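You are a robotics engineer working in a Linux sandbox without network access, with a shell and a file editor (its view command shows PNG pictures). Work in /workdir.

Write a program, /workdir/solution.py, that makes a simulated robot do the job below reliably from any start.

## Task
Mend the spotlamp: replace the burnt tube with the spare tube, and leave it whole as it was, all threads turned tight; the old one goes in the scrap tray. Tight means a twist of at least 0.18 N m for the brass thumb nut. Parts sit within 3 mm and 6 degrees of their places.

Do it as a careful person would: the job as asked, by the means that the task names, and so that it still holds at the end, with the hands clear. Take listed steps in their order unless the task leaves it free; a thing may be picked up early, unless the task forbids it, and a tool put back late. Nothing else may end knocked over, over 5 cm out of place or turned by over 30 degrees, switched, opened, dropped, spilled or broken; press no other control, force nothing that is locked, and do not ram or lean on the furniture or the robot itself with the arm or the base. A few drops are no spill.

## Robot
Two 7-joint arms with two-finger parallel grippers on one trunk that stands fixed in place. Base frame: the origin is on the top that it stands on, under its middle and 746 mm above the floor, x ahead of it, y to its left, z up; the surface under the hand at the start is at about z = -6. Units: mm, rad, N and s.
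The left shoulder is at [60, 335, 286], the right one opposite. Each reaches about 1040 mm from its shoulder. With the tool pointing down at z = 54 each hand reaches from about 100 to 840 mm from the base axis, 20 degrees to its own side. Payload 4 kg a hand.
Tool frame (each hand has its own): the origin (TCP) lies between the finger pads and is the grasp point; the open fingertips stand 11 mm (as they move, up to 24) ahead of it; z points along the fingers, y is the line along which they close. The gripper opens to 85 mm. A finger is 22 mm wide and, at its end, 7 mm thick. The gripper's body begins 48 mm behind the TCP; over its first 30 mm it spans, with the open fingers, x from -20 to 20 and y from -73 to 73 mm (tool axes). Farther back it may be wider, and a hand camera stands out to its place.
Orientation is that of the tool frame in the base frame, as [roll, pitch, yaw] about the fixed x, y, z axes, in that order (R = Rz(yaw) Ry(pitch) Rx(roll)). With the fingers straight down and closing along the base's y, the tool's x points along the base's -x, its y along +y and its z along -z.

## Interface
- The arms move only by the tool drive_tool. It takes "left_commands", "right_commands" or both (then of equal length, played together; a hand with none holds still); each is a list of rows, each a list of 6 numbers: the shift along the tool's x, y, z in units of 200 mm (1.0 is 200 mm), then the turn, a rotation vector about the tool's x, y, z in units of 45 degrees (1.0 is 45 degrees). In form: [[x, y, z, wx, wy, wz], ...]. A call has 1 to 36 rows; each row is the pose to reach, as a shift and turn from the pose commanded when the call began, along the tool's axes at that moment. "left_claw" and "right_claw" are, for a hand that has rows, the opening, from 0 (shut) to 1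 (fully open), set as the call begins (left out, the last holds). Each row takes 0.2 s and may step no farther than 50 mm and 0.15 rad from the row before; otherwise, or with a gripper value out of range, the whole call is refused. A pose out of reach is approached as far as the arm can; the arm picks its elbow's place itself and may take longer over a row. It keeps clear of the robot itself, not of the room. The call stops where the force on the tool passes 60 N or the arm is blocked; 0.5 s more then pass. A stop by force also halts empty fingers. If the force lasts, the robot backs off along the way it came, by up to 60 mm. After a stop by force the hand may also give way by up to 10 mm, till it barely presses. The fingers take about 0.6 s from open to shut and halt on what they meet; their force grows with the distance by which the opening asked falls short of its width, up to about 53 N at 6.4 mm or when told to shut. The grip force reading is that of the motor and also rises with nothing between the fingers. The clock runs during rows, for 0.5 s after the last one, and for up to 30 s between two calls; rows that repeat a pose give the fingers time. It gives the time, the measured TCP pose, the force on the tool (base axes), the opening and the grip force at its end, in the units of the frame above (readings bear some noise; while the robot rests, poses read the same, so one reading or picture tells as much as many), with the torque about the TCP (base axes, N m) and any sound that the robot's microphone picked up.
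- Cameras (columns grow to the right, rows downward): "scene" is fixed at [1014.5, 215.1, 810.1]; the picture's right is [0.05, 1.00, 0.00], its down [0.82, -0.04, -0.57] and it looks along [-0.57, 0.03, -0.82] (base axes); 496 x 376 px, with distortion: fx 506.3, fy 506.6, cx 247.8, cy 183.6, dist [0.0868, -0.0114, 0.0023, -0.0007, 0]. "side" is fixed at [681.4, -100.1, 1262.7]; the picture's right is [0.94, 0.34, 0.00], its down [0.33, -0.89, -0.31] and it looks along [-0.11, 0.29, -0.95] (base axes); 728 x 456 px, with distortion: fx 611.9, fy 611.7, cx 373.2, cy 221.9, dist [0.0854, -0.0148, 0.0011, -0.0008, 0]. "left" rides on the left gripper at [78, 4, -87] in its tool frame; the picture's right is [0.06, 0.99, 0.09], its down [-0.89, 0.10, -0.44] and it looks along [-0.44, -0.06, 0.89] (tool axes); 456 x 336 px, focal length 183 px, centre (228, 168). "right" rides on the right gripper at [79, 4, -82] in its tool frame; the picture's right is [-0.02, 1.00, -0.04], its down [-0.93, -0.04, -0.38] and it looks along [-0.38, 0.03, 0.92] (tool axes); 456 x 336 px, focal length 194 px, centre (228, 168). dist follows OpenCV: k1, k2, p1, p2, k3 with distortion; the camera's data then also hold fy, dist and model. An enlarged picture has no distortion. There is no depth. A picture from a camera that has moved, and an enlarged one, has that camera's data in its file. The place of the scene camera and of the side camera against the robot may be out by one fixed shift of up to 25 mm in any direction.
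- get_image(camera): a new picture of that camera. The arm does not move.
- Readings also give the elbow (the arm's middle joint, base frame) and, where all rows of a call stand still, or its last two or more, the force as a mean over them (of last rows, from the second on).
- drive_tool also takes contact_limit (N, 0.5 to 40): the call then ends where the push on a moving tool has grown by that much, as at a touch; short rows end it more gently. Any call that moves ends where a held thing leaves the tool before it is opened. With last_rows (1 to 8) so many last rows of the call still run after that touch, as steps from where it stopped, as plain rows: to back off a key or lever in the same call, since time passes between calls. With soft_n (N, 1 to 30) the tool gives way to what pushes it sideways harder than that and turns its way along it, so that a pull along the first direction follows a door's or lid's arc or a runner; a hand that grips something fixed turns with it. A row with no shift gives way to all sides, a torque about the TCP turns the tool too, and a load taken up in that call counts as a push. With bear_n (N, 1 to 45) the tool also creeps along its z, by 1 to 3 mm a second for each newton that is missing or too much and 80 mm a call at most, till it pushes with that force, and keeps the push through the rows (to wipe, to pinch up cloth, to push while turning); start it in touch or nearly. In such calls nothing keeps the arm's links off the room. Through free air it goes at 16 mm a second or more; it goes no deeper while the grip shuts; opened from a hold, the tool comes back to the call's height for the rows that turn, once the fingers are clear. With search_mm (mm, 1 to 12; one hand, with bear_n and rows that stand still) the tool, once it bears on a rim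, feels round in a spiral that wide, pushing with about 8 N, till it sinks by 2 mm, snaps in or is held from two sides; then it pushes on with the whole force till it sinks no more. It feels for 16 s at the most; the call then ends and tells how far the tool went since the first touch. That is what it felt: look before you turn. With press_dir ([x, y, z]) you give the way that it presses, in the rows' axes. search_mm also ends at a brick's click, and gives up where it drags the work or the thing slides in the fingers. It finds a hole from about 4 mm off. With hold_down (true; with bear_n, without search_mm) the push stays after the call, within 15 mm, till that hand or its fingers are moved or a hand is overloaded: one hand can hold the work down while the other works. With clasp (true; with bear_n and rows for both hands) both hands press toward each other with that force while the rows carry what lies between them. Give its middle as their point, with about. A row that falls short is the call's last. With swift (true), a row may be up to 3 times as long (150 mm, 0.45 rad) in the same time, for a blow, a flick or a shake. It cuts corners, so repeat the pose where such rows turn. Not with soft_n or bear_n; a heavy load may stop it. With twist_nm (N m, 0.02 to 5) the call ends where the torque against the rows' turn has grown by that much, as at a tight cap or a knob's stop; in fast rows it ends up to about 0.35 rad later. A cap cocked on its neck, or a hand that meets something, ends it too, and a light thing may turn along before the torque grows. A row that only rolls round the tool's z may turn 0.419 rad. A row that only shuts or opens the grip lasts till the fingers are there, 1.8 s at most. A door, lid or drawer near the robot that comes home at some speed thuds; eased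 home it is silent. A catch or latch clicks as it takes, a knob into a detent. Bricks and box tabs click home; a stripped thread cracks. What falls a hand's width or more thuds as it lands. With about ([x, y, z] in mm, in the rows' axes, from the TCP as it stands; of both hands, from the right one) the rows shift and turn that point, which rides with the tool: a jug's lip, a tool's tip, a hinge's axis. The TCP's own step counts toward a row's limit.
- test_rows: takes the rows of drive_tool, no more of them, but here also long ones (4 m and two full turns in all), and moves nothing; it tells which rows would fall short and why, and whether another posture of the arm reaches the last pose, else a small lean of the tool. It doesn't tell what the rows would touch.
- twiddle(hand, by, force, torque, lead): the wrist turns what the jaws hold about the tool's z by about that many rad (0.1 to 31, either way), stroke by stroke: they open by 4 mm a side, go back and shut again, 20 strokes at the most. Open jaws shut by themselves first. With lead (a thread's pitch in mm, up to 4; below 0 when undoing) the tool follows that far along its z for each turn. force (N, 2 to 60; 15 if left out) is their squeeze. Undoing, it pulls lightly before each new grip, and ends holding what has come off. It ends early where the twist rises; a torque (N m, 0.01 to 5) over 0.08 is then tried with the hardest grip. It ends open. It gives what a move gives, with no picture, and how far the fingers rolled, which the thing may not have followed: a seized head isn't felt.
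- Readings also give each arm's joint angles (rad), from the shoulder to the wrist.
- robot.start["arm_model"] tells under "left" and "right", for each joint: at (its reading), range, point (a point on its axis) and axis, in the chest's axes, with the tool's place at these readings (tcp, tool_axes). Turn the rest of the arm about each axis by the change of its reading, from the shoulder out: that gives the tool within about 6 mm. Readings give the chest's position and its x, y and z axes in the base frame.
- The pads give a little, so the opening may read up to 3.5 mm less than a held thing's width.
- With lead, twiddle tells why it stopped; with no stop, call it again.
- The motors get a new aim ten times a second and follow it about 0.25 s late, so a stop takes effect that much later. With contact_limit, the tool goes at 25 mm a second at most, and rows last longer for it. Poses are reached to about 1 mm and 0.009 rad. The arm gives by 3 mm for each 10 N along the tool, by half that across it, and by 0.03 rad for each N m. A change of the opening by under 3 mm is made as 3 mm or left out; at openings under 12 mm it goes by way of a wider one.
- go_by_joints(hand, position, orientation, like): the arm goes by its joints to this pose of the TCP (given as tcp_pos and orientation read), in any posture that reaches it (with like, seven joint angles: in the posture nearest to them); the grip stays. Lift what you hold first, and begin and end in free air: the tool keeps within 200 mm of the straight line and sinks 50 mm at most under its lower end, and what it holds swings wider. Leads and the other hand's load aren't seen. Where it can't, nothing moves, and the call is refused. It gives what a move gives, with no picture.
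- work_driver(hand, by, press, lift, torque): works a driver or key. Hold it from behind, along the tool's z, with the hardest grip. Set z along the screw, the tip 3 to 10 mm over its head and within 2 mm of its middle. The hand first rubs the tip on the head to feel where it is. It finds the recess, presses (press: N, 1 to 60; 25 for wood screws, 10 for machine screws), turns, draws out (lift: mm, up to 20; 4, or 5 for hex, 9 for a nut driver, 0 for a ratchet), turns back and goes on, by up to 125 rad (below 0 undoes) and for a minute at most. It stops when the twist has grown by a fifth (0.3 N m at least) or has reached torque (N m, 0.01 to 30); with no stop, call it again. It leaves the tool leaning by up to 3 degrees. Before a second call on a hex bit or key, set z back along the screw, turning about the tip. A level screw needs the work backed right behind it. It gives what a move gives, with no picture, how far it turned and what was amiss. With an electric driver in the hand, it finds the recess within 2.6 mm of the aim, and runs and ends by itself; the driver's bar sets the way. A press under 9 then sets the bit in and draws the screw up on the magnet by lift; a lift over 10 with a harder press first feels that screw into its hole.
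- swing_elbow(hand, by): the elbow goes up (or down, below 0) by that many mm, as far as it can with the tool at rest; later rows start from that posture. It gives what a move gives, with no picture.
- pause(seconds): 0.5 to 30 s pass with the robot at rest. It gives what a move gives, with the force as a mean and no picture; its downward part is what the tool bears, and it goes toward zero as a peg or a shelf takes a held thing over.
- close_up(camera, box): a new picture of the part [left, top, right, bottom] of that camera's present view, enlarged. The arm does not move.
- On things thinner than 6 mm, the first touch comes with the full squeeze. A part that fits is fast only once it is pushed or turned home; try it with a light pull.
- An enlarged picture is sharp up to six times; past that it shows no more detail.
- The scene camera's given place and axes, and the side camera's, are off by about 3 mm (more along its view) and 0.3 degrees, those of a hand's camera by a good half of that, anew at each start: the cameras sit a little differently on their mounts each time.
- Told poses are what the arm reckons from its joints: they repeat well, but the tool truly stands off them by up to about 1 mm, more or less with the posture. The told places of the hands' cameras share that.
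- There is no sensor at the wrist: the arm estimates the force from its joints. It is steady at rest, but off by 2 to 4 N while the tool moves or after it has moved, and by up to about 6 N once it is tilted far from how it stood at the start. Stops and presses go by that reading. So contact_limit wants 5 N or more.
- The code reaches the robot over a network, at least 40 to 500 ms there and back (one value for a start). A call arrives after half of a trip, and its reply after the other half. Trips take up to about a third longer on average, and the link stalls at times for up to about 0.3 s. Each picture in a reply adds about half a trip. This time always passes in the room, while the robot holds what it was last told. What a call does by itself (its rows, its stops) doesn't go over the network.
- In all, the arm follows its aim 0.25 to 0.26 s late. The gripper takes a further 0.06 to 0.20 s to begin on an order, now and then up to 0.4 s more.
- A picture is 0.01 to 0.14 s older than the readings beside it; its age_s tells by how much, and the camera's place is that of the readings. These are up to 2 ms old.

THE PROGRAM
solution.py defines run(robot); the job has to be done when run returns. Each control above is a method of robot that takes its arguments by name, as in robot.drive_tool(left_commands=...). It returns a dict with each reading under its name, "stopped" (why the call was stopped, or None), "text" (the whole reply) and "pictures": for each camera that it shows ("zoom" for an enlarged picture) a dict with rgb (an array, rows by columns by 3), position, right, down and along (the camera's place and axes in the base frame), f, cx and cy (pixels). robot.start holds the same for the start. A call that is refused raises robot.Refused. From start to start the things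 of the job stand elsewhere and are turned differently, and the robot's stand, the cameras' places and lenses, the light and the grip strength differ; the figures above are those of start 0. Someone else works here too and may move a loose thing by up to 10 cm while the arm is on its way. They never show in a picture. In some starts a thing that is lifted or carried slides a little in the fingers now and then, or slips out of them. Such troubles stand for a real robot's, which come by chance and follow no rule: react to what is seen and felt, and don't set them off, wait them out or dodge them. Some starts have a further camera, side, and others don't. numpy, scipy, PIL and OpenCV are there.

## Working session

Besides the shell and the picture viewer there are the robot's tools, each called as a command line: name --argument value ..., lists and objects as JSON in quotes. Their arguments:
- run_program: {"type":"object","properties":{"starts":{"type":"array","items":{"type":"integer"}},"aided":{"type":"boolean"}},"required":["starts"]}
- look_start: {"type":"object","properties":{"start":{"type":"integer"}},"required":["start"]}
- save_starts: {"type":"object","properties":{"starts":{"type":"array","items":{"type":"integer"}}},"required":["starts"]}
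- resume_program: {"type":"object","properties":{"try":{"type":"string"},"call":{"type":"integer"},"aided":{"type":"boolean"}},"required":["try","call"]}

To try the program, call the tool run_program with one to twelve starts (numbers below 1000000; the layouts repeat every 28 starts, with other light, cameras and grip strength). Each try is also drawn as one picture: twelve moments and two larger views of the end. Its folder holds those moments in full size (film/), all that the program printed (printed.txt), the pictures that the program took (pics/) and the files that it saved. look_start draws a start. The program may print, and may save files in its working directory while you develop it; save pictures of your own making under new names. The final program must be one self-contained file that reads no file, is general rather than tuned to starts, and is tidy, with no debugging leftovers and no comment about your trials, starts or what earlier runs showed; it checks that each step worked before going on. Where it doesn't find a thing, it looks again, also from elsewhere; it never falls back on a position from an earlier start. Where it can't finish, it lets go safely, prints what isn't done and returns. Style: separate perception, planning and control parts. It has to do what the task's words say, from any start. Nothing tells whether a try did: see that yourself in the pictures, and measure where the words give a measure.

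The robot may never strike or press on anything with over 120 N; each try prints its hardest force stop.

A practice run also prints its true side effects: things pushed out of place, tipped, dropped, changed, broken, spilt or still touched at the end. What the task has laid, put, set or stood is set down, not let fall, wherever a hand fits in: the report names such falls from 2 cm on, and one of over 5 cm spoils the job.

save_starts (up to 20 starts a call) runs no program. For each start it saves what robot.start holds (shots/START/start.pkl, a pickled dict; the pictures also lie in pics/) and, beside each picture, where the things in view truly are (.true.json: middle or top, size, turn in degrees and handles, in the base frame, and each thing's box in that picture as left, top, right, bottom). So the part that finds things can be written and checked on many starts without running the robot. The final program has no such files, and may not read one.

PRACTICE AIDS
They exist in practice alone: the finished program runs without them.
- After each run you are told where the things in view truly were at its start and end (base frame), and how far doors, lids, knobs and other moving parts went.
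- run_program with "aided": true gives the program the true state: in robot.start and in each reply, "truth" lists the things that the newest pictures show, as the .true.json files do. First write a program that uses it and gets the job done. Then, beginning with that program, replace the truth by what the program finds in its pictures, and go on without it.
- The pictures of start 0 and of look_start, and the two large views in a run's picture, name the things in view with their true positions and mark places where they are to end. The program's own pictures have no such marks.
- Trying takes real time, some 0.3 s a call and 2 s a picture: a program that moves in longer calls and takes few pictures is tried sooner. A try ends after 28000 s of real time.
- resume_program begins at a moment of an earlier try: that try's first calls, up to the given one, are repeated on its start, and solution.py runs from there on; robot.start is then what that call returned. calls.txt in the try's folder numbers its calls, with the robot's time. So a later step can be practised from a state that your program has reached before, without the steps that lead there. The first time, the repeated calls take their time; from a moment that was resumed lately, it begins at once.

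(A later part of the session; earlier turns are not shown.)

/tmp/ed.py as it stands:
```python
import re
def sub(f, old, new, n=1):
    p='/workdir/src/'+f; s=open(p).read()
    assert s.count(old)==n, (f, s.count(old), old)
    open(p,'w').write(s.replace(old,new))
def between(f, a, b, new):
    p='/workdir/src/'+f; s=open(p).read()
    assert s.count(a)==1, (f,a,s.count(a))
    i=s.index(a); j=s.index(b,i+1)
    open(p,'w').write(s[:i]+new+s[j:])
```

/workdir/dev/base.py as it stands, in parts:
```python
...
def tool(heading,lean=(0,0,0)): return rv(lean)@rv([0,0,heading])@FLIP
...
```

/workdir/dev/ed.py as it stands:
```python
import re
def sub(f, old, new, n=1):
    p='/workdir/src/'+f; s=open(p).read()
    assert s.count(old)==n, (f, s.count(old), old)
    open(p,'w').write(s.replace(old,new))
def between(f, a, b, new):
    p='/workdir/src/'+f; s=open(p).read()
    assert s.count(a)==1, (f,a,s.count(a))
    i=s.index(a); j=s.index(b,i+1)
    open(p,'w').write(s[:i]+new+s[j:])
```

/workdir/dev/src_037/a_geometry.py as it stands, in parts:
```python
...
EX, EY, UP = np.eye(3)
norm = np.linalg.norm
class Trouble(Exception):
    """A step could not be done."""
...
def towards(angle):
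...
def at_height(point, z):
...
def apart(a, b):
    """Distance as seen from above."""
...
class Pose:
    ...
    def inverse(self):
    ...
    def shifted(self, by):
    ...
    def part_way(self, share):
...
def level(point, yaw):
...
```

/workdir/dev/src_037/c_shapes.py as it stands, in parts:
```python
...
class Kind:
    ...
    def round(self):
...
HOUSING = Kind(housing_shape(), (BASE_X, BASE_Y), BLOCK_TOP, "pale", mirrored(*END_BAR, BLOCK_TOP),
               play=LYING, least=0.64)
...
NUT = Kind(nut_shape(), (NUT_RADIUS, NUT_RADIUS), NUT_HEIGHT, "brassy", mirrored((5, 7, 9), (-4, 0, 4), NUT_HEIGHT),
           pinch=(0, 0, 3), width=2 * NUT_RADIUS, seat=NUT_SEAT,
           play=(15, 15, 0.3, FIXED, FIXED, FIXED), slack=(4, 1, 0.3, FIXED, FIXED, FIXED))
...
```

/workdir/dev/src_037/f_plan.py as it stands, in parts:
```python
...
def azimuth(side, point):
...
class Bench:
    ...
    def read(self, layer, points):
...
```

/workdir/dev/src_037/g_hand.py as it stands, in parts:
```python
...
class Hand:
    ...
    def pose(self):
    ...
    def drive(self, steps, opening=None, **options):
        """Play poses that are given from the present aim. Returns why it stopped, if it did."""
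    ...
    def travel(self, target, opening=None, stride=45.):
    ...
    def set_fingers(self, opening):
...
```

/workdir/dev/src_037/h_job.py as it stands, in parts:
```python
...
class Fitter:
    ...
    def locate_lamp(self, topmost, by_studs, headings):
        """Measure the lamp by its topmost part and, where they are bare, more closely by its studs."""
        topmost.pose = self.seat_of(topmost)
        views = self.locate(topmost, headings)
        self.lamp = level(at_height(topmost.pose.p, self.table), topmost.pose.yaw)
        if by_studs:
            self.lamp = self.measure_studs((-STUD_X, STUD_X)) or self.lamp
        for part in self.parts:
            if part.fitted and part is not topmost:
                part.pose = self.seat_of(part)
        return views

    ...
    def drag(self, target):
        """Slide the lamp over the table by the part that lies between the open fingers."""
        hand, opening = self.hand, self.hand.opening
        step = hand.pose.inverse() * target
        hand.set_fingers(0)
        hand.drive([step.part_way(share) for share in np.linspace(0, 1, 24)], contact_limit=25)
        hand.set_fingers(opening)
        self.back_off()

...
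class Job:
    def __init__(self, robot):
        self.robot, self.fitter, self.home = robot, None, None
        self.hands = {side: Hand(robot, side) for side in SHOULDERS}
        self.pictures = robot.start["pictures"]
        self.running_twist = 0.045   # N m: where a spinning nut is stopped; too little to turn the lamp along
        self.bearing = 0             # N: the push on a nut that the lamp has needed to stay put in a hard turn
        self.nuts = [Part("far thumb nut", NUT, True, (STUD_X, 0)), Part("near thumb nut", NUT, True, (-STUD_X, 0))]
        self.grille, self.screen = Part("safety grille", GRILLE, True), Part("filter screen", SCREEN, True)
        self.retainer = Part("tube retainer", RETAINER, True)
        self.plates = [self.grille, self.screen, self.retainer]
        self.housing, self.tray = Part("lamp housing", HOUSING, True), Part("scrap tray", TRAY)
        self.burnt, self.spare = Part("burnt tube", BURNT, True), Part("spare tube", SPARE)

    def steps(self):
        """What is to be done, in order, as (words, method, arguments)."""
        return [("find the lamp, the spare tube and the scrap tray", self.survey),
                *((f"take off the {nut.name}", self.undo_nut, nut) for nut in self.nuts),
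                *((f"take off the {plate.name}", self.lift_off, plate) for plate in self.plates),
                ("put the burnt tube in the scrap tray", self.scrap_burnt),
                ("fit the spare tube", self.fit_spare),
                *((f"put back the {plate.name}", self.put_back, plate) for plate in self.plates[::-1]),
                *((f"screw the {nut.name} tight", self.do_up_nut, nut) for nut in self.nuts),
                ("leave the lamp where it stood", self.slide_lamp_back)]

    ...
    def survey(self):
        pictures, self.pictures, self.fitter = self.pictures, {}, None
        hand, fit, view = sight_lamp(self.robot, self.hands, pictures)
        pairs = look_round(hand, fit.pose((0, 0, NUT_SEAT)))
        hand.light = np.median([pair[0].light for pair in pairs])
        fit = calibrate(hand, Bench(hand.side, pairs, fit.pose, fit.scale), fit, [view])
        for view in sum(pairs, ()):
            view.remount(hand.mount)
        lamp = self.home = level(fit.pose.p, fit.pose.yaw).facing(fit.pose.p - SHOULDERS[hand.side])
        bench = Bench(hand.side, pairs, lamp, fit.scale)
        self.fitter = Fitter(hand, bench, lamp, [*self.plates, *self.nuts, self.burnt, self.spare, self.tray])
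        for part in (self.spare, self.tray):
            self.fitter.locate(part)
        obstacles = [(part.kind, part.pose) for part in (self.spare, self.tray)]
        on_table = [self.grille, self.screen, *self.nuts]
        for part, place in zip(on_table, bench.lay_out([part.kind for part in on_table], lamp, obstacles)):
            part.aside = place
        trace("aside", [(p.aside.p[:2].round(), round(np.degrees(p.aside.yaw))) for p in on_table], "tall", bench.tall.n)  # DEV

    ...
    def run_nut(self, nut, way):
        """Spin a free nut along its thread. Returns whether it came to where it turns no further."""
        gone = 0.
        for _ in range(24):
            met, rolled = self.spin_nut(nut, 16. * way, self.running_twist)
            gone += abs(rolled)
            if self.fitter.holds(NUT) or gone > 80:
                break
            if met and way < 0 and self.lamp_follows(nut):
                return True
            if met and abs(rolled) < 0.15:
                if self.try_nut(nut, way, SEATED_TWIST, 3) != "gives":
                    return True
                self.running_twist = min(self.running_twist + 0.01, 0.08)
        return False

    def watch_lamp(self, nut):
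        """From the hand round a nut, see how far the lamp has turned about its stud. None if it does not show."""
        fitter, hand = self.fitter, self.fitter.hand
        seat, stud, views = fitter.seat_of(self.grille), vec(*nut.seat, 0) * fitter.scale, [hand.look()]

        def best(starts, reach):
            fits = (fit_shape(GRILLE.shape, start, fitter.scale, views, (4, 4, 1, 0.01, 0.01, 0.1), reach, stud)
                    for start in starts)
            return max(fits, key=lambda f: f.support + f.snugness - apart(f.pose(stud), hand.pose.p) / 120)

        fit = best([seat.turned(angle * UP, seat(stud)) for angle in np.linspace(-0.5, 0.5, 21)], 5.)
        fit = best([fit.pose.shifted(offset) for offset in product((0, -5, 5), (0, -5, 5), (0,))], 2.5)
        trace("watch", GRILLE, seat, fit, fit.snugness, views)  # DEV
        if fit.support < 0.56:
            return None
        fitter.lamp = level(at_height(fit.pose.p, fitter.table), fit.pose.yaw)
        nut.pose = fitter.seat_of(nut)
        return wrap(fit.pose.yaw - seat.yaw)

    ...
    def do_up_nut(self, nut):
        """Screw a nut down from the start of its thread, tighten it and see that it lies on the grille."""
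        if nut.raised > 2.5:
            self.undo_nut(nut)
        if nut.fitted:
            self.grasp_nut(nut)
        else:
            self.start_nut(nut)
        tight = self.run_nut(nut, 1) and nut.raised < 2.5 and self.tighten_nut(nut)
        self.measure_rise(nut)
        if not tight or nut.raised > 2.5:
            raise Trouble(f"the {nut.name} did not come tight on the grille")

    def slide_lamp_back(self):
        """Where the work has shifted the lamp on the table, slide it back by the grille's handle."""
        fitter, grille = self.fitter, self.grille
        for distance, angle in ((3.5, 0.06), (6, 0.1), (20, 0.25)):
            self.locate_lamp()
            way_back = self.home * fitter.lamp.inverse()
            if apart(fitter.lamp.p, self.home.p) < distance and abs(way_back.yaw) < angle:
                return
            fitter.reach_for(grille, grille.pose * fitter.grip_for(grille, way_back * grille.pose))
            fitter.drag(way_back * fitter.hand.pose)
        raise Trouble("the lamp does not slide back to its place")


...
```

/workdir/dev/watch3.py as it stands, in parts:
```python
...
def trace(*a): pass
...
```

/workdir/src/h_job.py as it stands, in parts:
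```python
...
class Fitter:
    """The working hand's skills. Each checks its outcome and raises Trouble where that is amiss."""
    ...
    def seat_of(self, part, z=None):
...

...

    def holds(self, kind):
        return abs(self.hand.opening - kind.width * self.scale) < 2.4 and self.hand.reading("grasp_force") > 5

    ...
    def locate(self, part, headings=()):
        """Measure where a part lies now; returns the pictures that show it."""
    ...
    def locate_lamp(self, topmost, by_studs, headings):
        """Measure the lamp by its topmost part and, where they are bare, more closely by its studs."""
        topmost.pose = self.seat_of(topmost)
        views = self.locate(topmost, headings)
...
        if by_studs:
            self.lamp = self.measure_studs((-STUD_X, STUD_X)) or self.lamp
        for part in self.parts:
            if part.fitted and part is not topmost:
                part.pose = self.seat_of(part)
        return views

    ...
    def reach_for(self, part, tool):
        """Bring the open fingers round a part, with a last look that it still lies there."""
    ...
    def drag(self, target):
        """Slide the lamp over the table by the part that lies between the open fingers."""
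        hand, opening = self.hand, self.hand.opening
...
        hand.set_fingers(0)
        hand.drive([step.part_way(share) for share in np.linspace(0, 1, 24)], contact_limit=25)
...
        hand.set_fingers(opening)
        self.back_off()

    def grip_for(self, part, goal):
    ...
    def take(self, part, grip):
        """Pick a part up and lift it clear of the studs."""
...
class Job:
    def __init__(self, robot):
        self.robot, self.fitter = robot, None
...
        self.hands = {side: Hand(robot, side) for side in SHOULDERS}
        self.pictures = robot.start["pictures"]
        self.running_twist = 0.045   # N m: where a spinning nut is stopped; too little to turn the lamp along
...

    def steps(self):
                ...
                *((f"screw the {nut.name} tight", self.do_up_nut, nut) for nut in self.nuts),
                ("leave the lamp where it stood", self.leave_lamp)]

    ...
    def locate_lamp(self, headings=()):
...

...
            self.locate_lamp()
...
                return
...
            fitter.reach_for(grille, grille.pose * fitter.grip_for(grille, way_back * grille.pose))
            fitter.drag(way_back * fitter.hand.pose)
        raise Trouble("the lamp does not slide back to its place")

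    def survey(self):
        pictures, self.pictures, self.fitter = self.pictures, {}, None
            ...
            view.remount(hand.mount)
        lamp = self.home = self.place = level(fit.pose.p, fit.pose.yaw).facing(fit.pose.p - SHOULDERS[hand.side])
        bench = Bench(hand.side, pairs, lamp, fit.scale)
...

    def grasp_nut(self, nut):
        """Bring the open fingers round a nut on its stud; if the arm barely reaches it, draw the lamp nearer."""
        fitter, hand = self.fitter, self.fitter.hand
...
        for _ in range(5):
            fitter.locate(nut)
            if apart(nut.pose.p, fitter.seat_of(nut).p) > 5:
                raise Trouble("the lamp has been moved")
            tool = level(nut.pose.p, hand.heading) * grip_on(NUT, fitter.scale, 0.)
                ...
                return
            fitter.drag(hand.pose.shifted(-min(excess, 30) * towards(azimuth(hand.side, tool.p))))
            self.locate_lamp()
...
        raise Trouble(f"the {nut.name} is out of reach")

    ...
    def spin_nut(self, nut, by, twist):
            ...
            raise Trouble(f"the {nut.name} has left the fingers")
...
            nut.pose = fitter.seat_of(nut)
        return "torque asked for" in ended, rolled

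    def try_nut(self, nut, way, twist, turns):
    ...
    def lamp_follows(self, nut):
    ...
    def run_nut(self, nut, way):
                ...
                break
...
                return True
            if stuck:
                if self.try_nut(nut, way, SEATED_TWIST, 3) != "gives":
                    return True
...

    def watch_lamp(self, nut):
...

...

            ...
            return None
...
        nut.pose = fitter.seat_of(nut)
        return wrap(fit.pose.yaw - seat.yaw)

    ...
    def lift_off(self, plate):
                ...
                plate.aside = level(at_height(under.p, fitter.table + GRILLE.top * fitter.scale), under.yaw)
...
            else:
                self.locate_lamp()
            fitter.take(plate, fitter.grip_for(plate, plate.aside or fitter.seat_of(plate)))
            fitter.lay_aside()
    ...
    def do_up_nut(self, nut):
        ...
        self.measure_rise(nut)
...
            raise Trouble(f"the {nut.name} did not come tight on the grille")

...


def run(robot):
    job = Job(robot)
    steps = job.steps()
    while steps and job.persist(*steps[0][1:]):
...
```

```bash
cd /workdir && cat runs/03[367]_*/log.txt | grep "\* raised" | awk '{print $3}' | sort -n | tr '\n' ' ' | tail -c 200; echo; python3 - <<'E'
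exec(open('dev/ed.py').read())
sub('h_job.py','''        step = hand.pose.inverse() * target
        hand.set_fingers(0)
        hand.drive([step.part_way(share) for share in np.linspace(0, 1, 24)], contact_limit=25)
        hand.set_fingers(opening)
''','''        step, in_hand = hand.pose.inverse() * target, hand.pose.inverse() * self.lamp
        hand.set_fingers(0)
        hand.drive([step.part_way(share) for share in np.linspace(0, 1, 24)], contact_limit=25)
        self.set_lamp(hand.pose * in_hand)
        hand.set_fingers(opening)
''')
sub('h_job.py','''    def holds(self, kind):''','''    def set_lamp(self, pose):
        """Take the lamp to stand level on the table under this pose."""
        self.lamp = level(at_height(pose.p, self.table), pose.yaw)

    def holds(self, kind):''')
sub('h_job.py','''        self.lamp = level(at_height(topmost.pose.p, self.table), topmost.pose.yaw)
''','''        self.set_lamp(topmost.pose)
''')
sub('h_job.py','''        fitter.lamp = level(at_height(fit.pose.p, fitter.table), fit.pose.yaw)
''','''        fitter.set_lamp(fit.pose)
''')
sub('h_job.py','''        return "torque asked for" in ended, rolled
''','''        if apart(fitter.hand.pose.p, nut.pose.p) > 4.5:   # the strokes give way sideways, and a light lamp goes along
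            fitter.set_lamp(fitter.lamp.shifted(fitter.hand.pose.p - nut.pose.p))
            nut.pose = fitter.seat_of(nut)
        return "torque asked for" in ended, rolled
''')
sub('h_job.py','''            if met and way < 0 and self.lamp_follows(nut):
                return True
            if met and abs(rolled) < 0.15:
''','''            stuck = met and abs(rolled) < 0.15
            if met and way < 0 and (self.lamp_follows(nut) or stuck and nut.raised > 2.5):
                return True
            if stuck:
''')
sub('h_job.py','if not tight or nut.raised > 2.5:','if not tight or nut.raised > 3.5:')
# keep the lamp at its place
between('h_job.py','    def slide_lamp_back(self):','\n\ndef run(robot)','''    def leave_lamp(self):
        self.place = self.home
        self.place_lamp(5.)
''')
sub('h_job.py','self.slide_lamp_back)]','self.leave_lamp)]')
sub('h_job.py','''    def survey(self):''','''    def place_lamp(self, tolerance=15.):
        """Measure the shut lamp; where the work has shifted it, slide it back by the grille's handle."""
        fitter, grille, corners = self.fitter, self.grille, HOUSING.corners()
        for leeway in (0, 9, 25):
            self.locate_lamp()
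            if norm(fitter.lamp(corners) - self.place(corners), axis=1).max() < tolerance + leeway:
                return
            way_back = self.place * fitter.lamp.inverse()
            trace("slide back", fitter.lamp.p - self.place.p, np.degrees(way_back.yaw))  # DEV
            fitter.reach_for(grille, grille.pose * fitter.grip_for(grille, way_back * grille.pose))
            fitter.drag(way_back * fitter.hand.pose)
        raise Trouble("the lamp does not slide back to its place")

    def survey(self):''')
sub('h_job.py','''        self.robot, self.fitter, self.home = robot, None, None
''','''        self.robot, self.fitter = robot, None
        self.home = self.place = None   # where the lamp stood at first, and where it is kept during the work
''')
sub('h_job.py','lamp = self.home = level(','lamp = self.home = self.place = level(')
sub('h_job.py','''        for _ in range(5):
            self.locate_lamp()
            fitter.locate(nut)
''','''        self.place_lamp()
        for _ in range(5):
            fitter.locate(nut)
''')
sub('h_job.py','''towards(azimuth(hand.side, tool.p))))
''','''towards(azimuth(hand.side, tool.p))))
            self.locate_lamp()
            self.place = fitter.lamp
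''')
sub('h_job.py','''        fitter, hand = self.fitter, self.fitter.hand
        self.locate_lamp()
        nut.pose = level(''','''        fitter, hand = self.fitter, self.fitter.hand
        self.place_lamp()
        nut.pose = level(''')
sub('h_job.py','''            self.locate_lamp()
            fitter.take(plate, fitter.grip_for(plate, plate.aside''','''            if plate is self.grille:
                self.place_lamp()
            else:
                self.locate_lamp()
            fitter.take(plate, fitter.grip_for(plate, plate.aside''')
E
python3 dev/build.py dev
grep -E "recognise TRAY" runs/037_start76/log.txt | cut -c1-170; awk '/== step 6/{f=1} /== step 8/{f=0} f' runs/037_start76/log.txt | grep -E "STOP|short|GAP" | sed -E "s/ j1 .*e[0-9]+//" | cut -c1-170
```

```text
7 0.703 0.720 0.722 0.737 0.750 0.764 0.803 0.830 0.845 0.854 0.858 0.875 0.941 0.963 0.966 0.981 0.994 1.008 1.181 1.185 1.205 1.218 1.270 1.286 1.353 1.454 1.523 1.784 1.814 1.990 2.273 2.307 2.659 
  * #2 recognise TRAY [ 768.82 -216.61  -10.75] yaw 32.8 tilt 0.0 d [-0.16 -0.41 -0.61] sup 1.00 col 0.92 ('TRUE', [770.0, -218.0, 5.0], 124.0, 0, -9.0)
  * #25 recognise TRAY [ 768.79 -216.57  -10.14] yaw 32.9 tilt 0.0 d [-0.01  0.04  0.61] sup 1.00 col 0.91 ('TRUE', [770.0, -218.0, 5.0], 124.0, 0, -9.0)
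  * #28 recognise TRAY [ 766.1  -210.85  -10.65] yaw 32.9 tilt 0.0 d [ 0.85  6.26 -0.51] sup 1.00 col 0.92 ('TRUE', [767.0, -212.0, 5.0], 124.0, 0, -9.0)
  * short -0.543 [ 0.22 -0.04]
180 drive r 21 {'contac': 6.5} t 769.6 [761.2, -220.7, 18.9] h33.5 [-5. -3.] F [-0.2, -0.1, 3.3] Tz 0.26 w 15.2 g 18.9 j 0.3 STOP stopped in row 17 (right hand): touch 
  * short 0.319 [0.72 0.35]
  * short -0.213 [ 0.22 -0.13]
207 drive r 18 {'contac': 6.5} t 806.9 [515.4, -216.9, 48.4] h-16.4 [-0.1  0.4] F [-0.3, -0.9, 1.2] Tz 0.02 w 15.6 g 18.8 j -0.578 STOP stopped in row 17 (right hand): to
  * short -0.015 [0.55 0.12]
```

```bash
cd /workdir && cat > dev/x_drop.py <<'E'

_lift = Fitter.lift; _DONE = set(); _RNG = []
def _dlift(self, part, held):
    key = (part.name, part.fitted)
    _lift(self, part, held)
    if not _RNG: _RNG.append(np.random.default_rng(int(abs(sum(self.hand.robot.start['left_tcp_pos'])) * 10 + self.scale * 1e4)))
    if key not in _DONE:
        _DONE.add(key)
        if _RNG[0].random() < (0.5 if part.kind.tubular else 0.3 if part.kind is NUT else 0.2):
            h = _RNG[0].uniform(1, 35); trace('DROP', key, h); print('DROP', key, round(h))
            self.hand.travel(self.hand.pose.shifted(h * UP))
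            self.hand.drive([Pose(-UP * z, np.eye(3)) for z in (3, 10, 25)], self.hand.opening + 9)
            self.hand.set_fingers(0)
            raise Trouble('x')
Fitter.lift = _dlift
E
python3 dev/build.py dev dev/x_drop.py
```

```text
(no output)
```

run_program --starts '[57,83,76,80,82,79,61,75]' --aided true

```text
start 57: the program ran to its end; ended at 1462 s after 551 calls; force stops 0; side effects: none; picture: runs/038_start57/film.png
truly, at the start (base frame, mm): lamp housing middle [473.0, 382.0, 35.0], turned 44.0 degrees; tube middle [495.0, 359.0, 34.0], turned 44.0 degrees; spare tube middle [729.0, 274.0, 2.0], turned 29.0 degrees; tube middle [451.0, 405.0, 34.0], turned 44.0 degrees; tube retainer middle [473.0, 382.0, 48.0], turned 44.0 degrees; filter screen middle [473.0, 382.0, 65.0], turned 44.0 degrees; safety grille middle [473.0, 382.0, 73.0], turned 44.0 degrees; brass thumb nut middle [411.0, 321.0, 71.0], turned 44.0 degrees; brass thumb nut middle [535.0, 442.0, 71.0], turned 44.0 degrees; burnt tube middle [473.0, 382.0, 34.0], turned 44.0 degrees; scrap top [654.0, 559.0, -2.0], turned -87.0 degrees; spotlamp leaflet middle [362.0, 527.0, 122.0], turned 50.0 degrees; ointment mill leaflet middle [142.0, 632.0, 122.0], turned -129.0 degrees; scrap tray middle [654.0, 559.0, 8.0], turned -87.0 degrees
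truly, at the end (base frame, mm): lamp housing middle [472.0, 381.0, 35.0], turned 43.0 degrees; tube middle [495.0, 358.0, 34.0], turned 43.0 degrees; spare tube middle [473.0, 381.0, 34.0], turned 43.0 degrees; tube middle [451.0, 404.0, 34.0], turned 43.0 degrees; tube retainer middle [472.0, 381.0, 48.0], turned 44.0 degrees; filter screen middle [471.0, 380.0, 65.0], turned 43.0 degrees; safety grille middle [472.0, 380.0, 73.0], turned 43.0 degrees; brass thumb nut middle [409.0, 321.0, 71.0], turned 115.0 degrees; brass thumb nut middle [535.0, 440.0, 71.0], turned 148.0 degrees; burnt tube middle [655.0, 560.0, 5.0], turned 3.0 degrees; scrap top [655.0, 559.0, -2.0], turned -87.0 degrees; spotlamp leaflet middle [360.0, 530.0, 122.0], turned 49.0 degrees
DROP ('far thumb nut', True) 34
Setback: x.
DROP ('spare tube', False) 9
Setback: x.
DROP ('safety grille', False) 17
Setback: x.
DROP ('near thumb nut', False) 31
Setback: x.
The spotlamp is mended.

start 83: the program ran to its end; ended at 1629 s after 557 calls; force stops 0; side effects: none; picture: runs/038_start83/film.png
truly, at the start (base frame, mm): lamp housing middle [504.0, 178.0, 35.0], turned 2.0 degrees; tube middle [505.0, 146.0, 34.0], turned 2.0 degrees; spare tube middle [833.0, 177.0, 1.0], turned -74.0 degrees; tube middle [503.0, 210.0, 34.0], turned 2.0 degrees; tube retainer middle [504.0, 178.0, 48.0], turned 2.0 degrees; filter screen middle [504.0, 178.0, 65.0], turned 2.0 degrees; safety grille middle [504.0, 178.0, 74.0], turned 2.0 degrees; brass thumb nut middle [416.0, 175.0, 72.0], turned 155.0 degrees; brass thumb nut middle [592.0, 181.0, 73.0], turned 13.0 degrees; burnt tube middle [504.0, 178.0, 34.0], turned 2.0 degrees; scrap top [758.0, 305.0, -3.0],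 turned -61.0 degrees; spotlamp leaflet middle [508.0, 431.0, 122.0], turned 32.0 degrees; ointment mill leaflet middle [264.0, 551.0, 122.0], turned -144.0 degrees; scrap tray middle [758.0, 305.0, 8.0], turned -61.0 degrees
truly, at the end (base frame, mm): lamp housing middle [503.0, 178.0, 35.0], turned 1.0 degrees; tube middle [503.0, 146.0, 34.0], turned 1.0 degrees; spare tube middle [503.0, 178.0, 34.0], turned 1.0 degrees; tube middle [503.0, 210.0, 34.0], turned 1.0 degrees; tube retainer middle [504.0, 178.0, 48.0], turned 1.0 degrees; filter screen middle [504.0, 178.0, 65.0], turned 1.0 degrees; safety grille middle [504.0, 178.0, 74.0], turned 1.0 degrees; brass thumb nut middle [415.0, 177.0, 72.0], turned -70.0 degrees; brass thumb nut middle [591.0, 180.0, 72.0], turned -57.0 degrees; burnt tube middle [760.0, 306.0, 5.0], turned 29.0 degrees; scrap top [758.0, 305.0, -3.0], turned -61.0 degrees; spotlamp leaflet middle [508.0, 431.0, 122.0], turned 32.0 degrees
DROP ('safety grille', True) 26
Setback: x.
DROP ('burnt tube', True) 6
Setback: x.
DROP ('burnt tube', False) 9
Setback: x.
DROP ('spare tube', False) 7
Setback: x.
Setback: the fingers met something on their way to the spare tube.
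Setback: the near thumb nut is no longer where it was.
Setback: the fingers met something on their way to the near thumb nut.
The spotlamp is mended.

start 76: the program ran to its end; ended at 1696 s after 509 calls; force stops 0; side effects: none; picture: runs/038_start76/film.png
truly, at the start (base frame, mm): lamp housing middle [515.0, -217.0, 33.0], turned -16.0 degrees; tube middle [506.0, -249.0, 32.0], turned -16.0 degrees; spare tube middle [741.0, -391.0, 3.0], turned -160.0 degrees; tube middle [524.0, -185.0, 32.0], turned -16.0 degrees; tube retainer middle [515.0, -217.0, 47.0], turned -16.0 degrees; filter screen middle [515.0, -217.0, 65.0], turned -16.0 degrees; safety grille middle [515.0, -217.0, 74.0], turned -16.0 degrees; brass thumb nut middle [428.0, -192.0, 72.0], turned -16.0 degrees; brass thumb nut middle [603.0, -242.0, 72.0], turned -16.0 degrees; burnt tube middle [515.0, -217.0, 32.0], turned -16.0 degrees; scrap top [770.0, -218.0, -5.0], turned 124.0 degrees; spotlamp leaflet middle [530.0, 0.0, 132.0], turned 3.0 degrees; ointment mill leaflet middle [481.0, 272.0, 132.0], turned -175.0 degrees
truly, at the end (base frame, mm): lamp housing middle [517.0, -217.0, 33.0], turned -15.0 degrees; tube middle [508.0, -249.0, 32.0], turned -15.0 degrees; spare tube middle [517.0, -216.0, 32.0], turned 165.0 degrees; tube middle [525.0, -184.0, 32.0], turned -15.0 degrees; tube retainer middle [518.0, -217.0, 47.0], turned -15.0 degrees; filter screen middle [517.0, -217.0, 65.0], turned -15.0 degrees; safety grille middle [516.0, -216.0, 74.0], turned -15.0 degrees; brass thumb nut middle [429.0, -193.0, 72.0], turned 56.0 degrees; brass thumb nut middle [605.0, -240.0, 72.0], turned 97.0 degrees; burnt tube middle [770.0, -218.0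, 2.0], turned 33.0 degrees; scrap top [770.0, -218.0, -5.0], turned 124.0 degrees; spotlamp leaflet middle [530.0, 0.0, 132.0], turned 3.0 degrees; gear guard middle [213.0, 467.0, 50.0], turned -175.0 degrees; gear guard middle [154.0, 435.0, 50.0], turned 18.0 degrees; outlet chute middle [293.0, 639.0, 26.0], turned -85.0 degrees; hopper middle [177.0, 631.0, 11.0], turned -175.0 degrees
The spotlamp is mended.

start 80: the program ran to its end; ended at 1508 s after 526 calls; force stops 0; side effects: none; picture: runs/038_start80/film.png
truly, at the start (base frame, mm): lamp housing middle [516.0, 190.0, 32.0], turned 57.0 degrees; tube middle [543.0, 172.0, 31.0], turned 57.0 degrees; spare tube middle [810.0, 218.0, -1.0], turned 47.0 degrees; tube middle [489.0, 208.0, 31.0], turned 57.0 degrees; tube retainer middle [516.0, 190.0, 46.0], turned 57.0 degrees; filter screen middle [516.0, 190.0, 63.0], turned 57.0 degrees; safety grille middle [516.0, 190.0, 71.0], turned 57.0 degrees; brass thumb nut middle [468.0, 117.0, 70.0], turned 103.0 degrees; brass thumb nut middle [564.0, 263.0, 71.0], turned 149.0 degrees; burnt tube middle [516.0, 190.0, 31.0], turned 57.0 degrees; scrap top [663.0, 360.0, -5.0], turned -11.0 degrees; spotlamp leaflet middle [494.0, 536.0, 130.0], turned 42.0 degrees; scrap tray middle [663.0, 360.0, 5.0], turned -11.0 degrees; ointment mill leaflet middle [249.0, 642.0, 130.0], turned -140.0 degrees
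truly, at the end (base frame, mm): lamp housing middle [516.0, 189.0, 32.0], turned 57.0 degrees; tube middle [543.0, 172.0, 31.0], turned 57.0 degrees; spare tube middle [516.0, 190.0, 31.0], turned 57.0 degrees; tube middle [490.0, 207.0, 31.0], turned 57.0 degrees; tube retainer middle [516.0, 190.0, 46.0], turned 57.0 degrees; filter screen middle [517.0, 189.0, 63.0], turned 57.0 degrees; safety grille middle [517.0, 189.0, 71.0], turned 57.0 degrees; brass thumb nut middle [469.0, 115.0, 69.0], turned -141.0 degrees; brass thumb nut middle [563.0, 263.0, 69.0], turned 2.0 degrees; burnt tube middle [664.0, 362.0, 2.0], turned 79.0 degrees; scrap top [663.0, 360.0, -5.0], turned -11.0 degrees
DROP ('near thumb nut', True) 16
Setback: x.
DROP ('spare tube', False) 3
Setback: x.
DROP ('far thumb nut', False) 14
Setback: x.
Setback: the far thumb nut has left the fingers.
The spotlamp is mended.

start 82: the program ran to its end; ended at 1786 s after 623 calls; force stops 0; side effects: none; picture: runs/038_start82/film.png
truly, at the start (base frame, mm): lamp housing middle [603.0, 260.0, 39.0], turned 59.0 degrees; tube middle [632.0, 243.0, 38.0], turned 59.0 degrees; spare tube middle [907.0, 248.0, 4.0], turned 37.0 degrees; tube middle [574.0, 277.0, 38.0], turned 59.0 degrees; tube retainer middle [603.0, 260.0, 53.0], turned 59.0 degrees; filter screen middle [603.0, 260.0, 71.0], turned 59.0 degrees; safety grille middle [603.0, 260.0, 80.0], turned 59.0 degrees; brass thumb nut middle [556.0, 181.0, 78.0], turned -85.0 degrees; brass thumb nut middle [649.0, 339.0, 80.0], turned 59.0 degrees; burnt tube middle [603.0, 260.0, 38.0], turned 59.0 degrees; scrap top [792.0, 399.0, 0.0], turned 137.0 degrees; spotlamp leaflet middle [441.0, 452.0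, 127.0], turned 41.0 degrees; ointment mill leaflet middle [261.0, 605.0, 127.0], turned -140.0 degrees
truly, at the end (base frame, mm): lamp housing middle [600.0, 264.0, 39.0], turned 59.0 degrees; tube middle [629.0, 248.0, 38.0], turned 59.0 degrees; spare tube middle [600.0, 264.0, 38.0], turned 59.0 degrees; tube middle [572.0, 282.0, 38.0], turned 59.0 degrees; tube retainer middle [599.0, 264.0, 53.0], turned 59.0 degrees; filter screen middle [600.0, 264.0, 71.0], turned 59.0 degrees; safety grille middle [600.0, 264.0, 80.0], turned 59.0 degrees; brass thumb nut middle [552.0, 186.0, 78.0], turned -76.0 degrees; brass thumb nut middle [647.0, 342.0, 78.0], turned -19.0 degrees; burnt tube middle [793.0, 398.0, 8.0], turned 46.0 degrees; scrap top [792.0, 399.0, 0.0], turned 137.0 degrees; spotlamp leaflet middle [441.0, 452.0, 127.0], turned 41.0 degrees; scrap tray middle [792.0, 399.0, 11.0], turned 137.0 degrees
DROP ('near thumb nut', True) 30
Setback: x.
DROP ('burnt tube', True) 26
Setback: x.
DROP ('burnt tube', False) 15
Setback: x.
DROP ('spare tube', False) 4
Setback: x.
The spotlamp is mended.

start 79: the program ran to its end; ended at 1582 s after 442 calls; force stops 0; side effects: none; picture: runs/038_start79/film.png
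truly, at the start (base frame, mm): lamp housing middle [513.0, 247.0, 40.0], turned 67.0 degrees; tube middle [543.0, 234.0, 39.0], turned 67.0 degrees; spare tube middle [612.0, 344.0, 7.0], turned -53.0 degrees; tube middle [484.0, 259.0, 39.0], turned 67.0 degrees; tube retainer middle [513.0, 247.0, 53.0], turned 67.0 degrees; filter screen middle [513.0, 247.0, 70.0], turned 67.0 degrees; safety grille middle [513.0, 247.0, 79.0], turned 67.0 degrees; brass thumb nut middle [480.0, 167.0, 77.0], turned 67.0 degrees; brass thumb nut middle [547.0, 327.0, 78.0], turned 88.0 degrees; burnt tube middle [513.0, 247.0, 39.0], turned 67.0 degrees; scrap top [660.0, 503.0, 3.0], turned 68.0 degrees; spotlamp leaflet middle [405.0, 570.0, 136.0], turned 43.0 degrees; ointment mill leaflet middle [182.0, 675.0, 136.0], turned -137.0 degrees; scrap tray middle [660.0, 503.0, 13.0], turned 68.0 degrees
truly, at the end (base frame, mm): lamp housing middle [513.0, 247.0, 40.0], turned 67.0 degrees; tube middle [543.0, 234.0, 39.0], turned 67.0 degrees; spare tube middle [513.0, 247.0, 39.0], turned 68.0 degrees; tube middle [484.0, 259.0, 39.0], turned 67.0 degrees; tube retainer middle [514.0, 247.0, 53.0], turned 67.0 degrees; filter screen middle [513.0, 247.0, 70.0], turned 67.0 degrees; safety grille middle [514.0, 247.0, 78.0], turned 68.0 degrees; brass thumb nut middle [480.0, 166.0, 77.0], turned -110.0 degrees; brass thumb nut middle [546.0, 327.0, 77.0], turned -122.0 degrees; burnt tube middle [661.0, 502.0, 10.0], turned -22.0 degrees; scrap top [660.0, 503.0, 3.0], turned 68.0 degrees; spotlamp leaflet middle [405.0, 570.0, 136.0], turned 43.0 degrees
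DROP ('safety grille', True) 13
Setback: x.
The spotlamp is mended.

start 61: the program ran to its end; ended at 1576 s after 496 calls; force stops 0; side effects: none; picture: runs/038_start61/film.png
truly, at the start (base frame, mm): lamp housing middle [540.0, 129.0, 34.0], turned 62.0 degrees; tube middle [569.0, 114.0, 33.0], turned 62.0 degrees; spare tube middle [807.0, 181.0, 13.0], turned -156.0 degrees; tube middle [511.0, 145.0, 33.0], turned 62.0 degrees; tube retainer middle [540.0, 129.0, 48.0], turned 62.0 degrees; filter screen middle [540.0, 129.0, 66.0], turned 62.0 degrees; safety grille middle [540.0, 129.0, 74.0], turned 62.0 degrees; brass thumb nut middle [497.0, 50.0, 72.0], turned 62.0 degrees; brass thumb nut middle [582.0, 209.0, 74.0], turned 163.0 degrees; burnt tube middle [540.0, 129.0, 33.0], turned 62.0 degrees; scrap top [782.0, 331.0, -4.0], turned 160.0 degrees; spotlamp leaflet middle [530.0, 435.0, 130.0], turned 33.0 degrees; ointment mill leaflet middle [302.0, 576.0, 130.0], turned -141.0 degrees
truly, at the end (base frame, mm): lamp housing middle [539.0, 131.0, 34.0], turned 61.0 degrees; tube middle [568.0, 114.0, 33.0], turned 61.0 degrees; spare tube middle [540.0, 131.0, 33.0], turned -119.0 degrees; tube middle [511.0, 146.0, 33.0], turned 61.0 degrees; tube retainer middle [539.0, 131.0, 48.0], turned 61.0 degrees; filter screen middle [540.0, 131.0, 66.0], turned 61.0 degrees; safety grille middle [540.0, 131.0, 74.0], turned 61.0 degrees; brass thumb nut middle [496.0, 52.0, 72.0], turned -140.0 degrees; brass thumb nut middle [583.0, 209.0, 72.0], turned -35.0 degrees; burnt tube middle [777.0, 335.0, 4.0], turned 70.0 degrees; scrap top [781.0, 332.0, -4.0], turned 160.0 degrees; spotlamp leaflet middle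 [530.0, 435.0, 130.0], turned 33.0 degrees
DROP ('burnt tube', True) 10
Setback: x.
DROP ('burnt tube', False) 24
Setback: x.
DROP ('far thumb nut', False) 12
Setback: x.
DROP ('near thumb nut', False) 24
Setback: x.
The spotlamp is mended.

start 75: the program ran to its end; ended at 1766 s after 716 calls; force stops 1, the hardest at 67 N; side effects: none; picture: runs/038_start75/film.png
truly, at the start (base frame, mm): lamp housing middle [655.0, 34.0, 40.0], turned 31.0 degrees; tube middle [672.0, 5.0, 39.0], turned 31.0 degrees; spare tube middle [816.0, 243.0, 5.0], turned -129.0 degrees; tube middle [638.0, 63.0, 39.0], turned 31.0 degrees; tube retainer middle [655.0, 34.0, 54.0], turned 31.0 degrees; filter screen middle [655.0, 34.0, 72.0], turned 31.0 degrees; safety grille middle [655.0, 34.0, 81.0], turned 31.0 degrees; brass thumb nut middle [576.0, -13.0, 80.0], turned 166.0 degrees; brass thumb nut middle [734.0, 81.0, 80.0], turned -159.0 degrees; burnt tube middle [655.0, 34.0, 39.0], turned 31.0 degrees; scrap top [681.0, 319.0, 1.0], turned -86.0 degrees; spotlamp leaflet middle [487.0, 422.0, 122.0], turned 44.0 degrees; ointment mill leaflet middle [269.0, 530.0, 122.0], turned -142.0 degrees; scrap tray middle [681.0, 319.0, 12.0], turned -86.0 degrees
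truly, at the end (base frame, mm): lamp housing middle [645.0, 42.0, 40.0], turned 40.0 degrees; tube middle [666.0, 16.0, 39.0], turned 40.0 degrees; spare tube middle [645.0, 42.0, 39.0], turned -140.0 degrees; tube middle [624.0, 68.0, 39.0], turned 40.0 degrees; tube retainer middle [644.0, 42.0, 54.0], turned 40.0 degrees; filter screen middle [645.0, 42.0, 72.0], turned 40.0 degrees; safety grille middle [644.0, 42.0, 81.0], turned 40.0 degrees; brass thumb nut middle [569.0, -2.0, 83.0], turned -147.0 degrees; brass thumb nut middle [715.0, 101.0, 79.0], turned -52.0 degrees; burnt tube middle [682.0, 319.0, 9.0], turned 4.0 degrees; scrap top [681.0, 319.0, 1.0], turned -86.0 degrees
DROP ('near thumb nut', True) 18
Setback: x.
DROP ('tube retainer', True) 19
Setback: x.
DROP ('spare tube', False) 13
Setback: x.
Setback: the filter screen is no longer where it was.
DROP ('filter screen', False) 22
Setback: x.
Setback: the near thumb nut is not to be found.
Setback: the near thumb nut is not to be found.
Setback: the hand has met something.
Setback: stopped in row 8 (left hand): the force on the tool passed its limit at 67 N (the readings are from after the stop); the commanded pose is now the measured one.
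Setback: the hand has met something.
Not done: screw the near thumb nut tight; leave the lamp where it stood.
```

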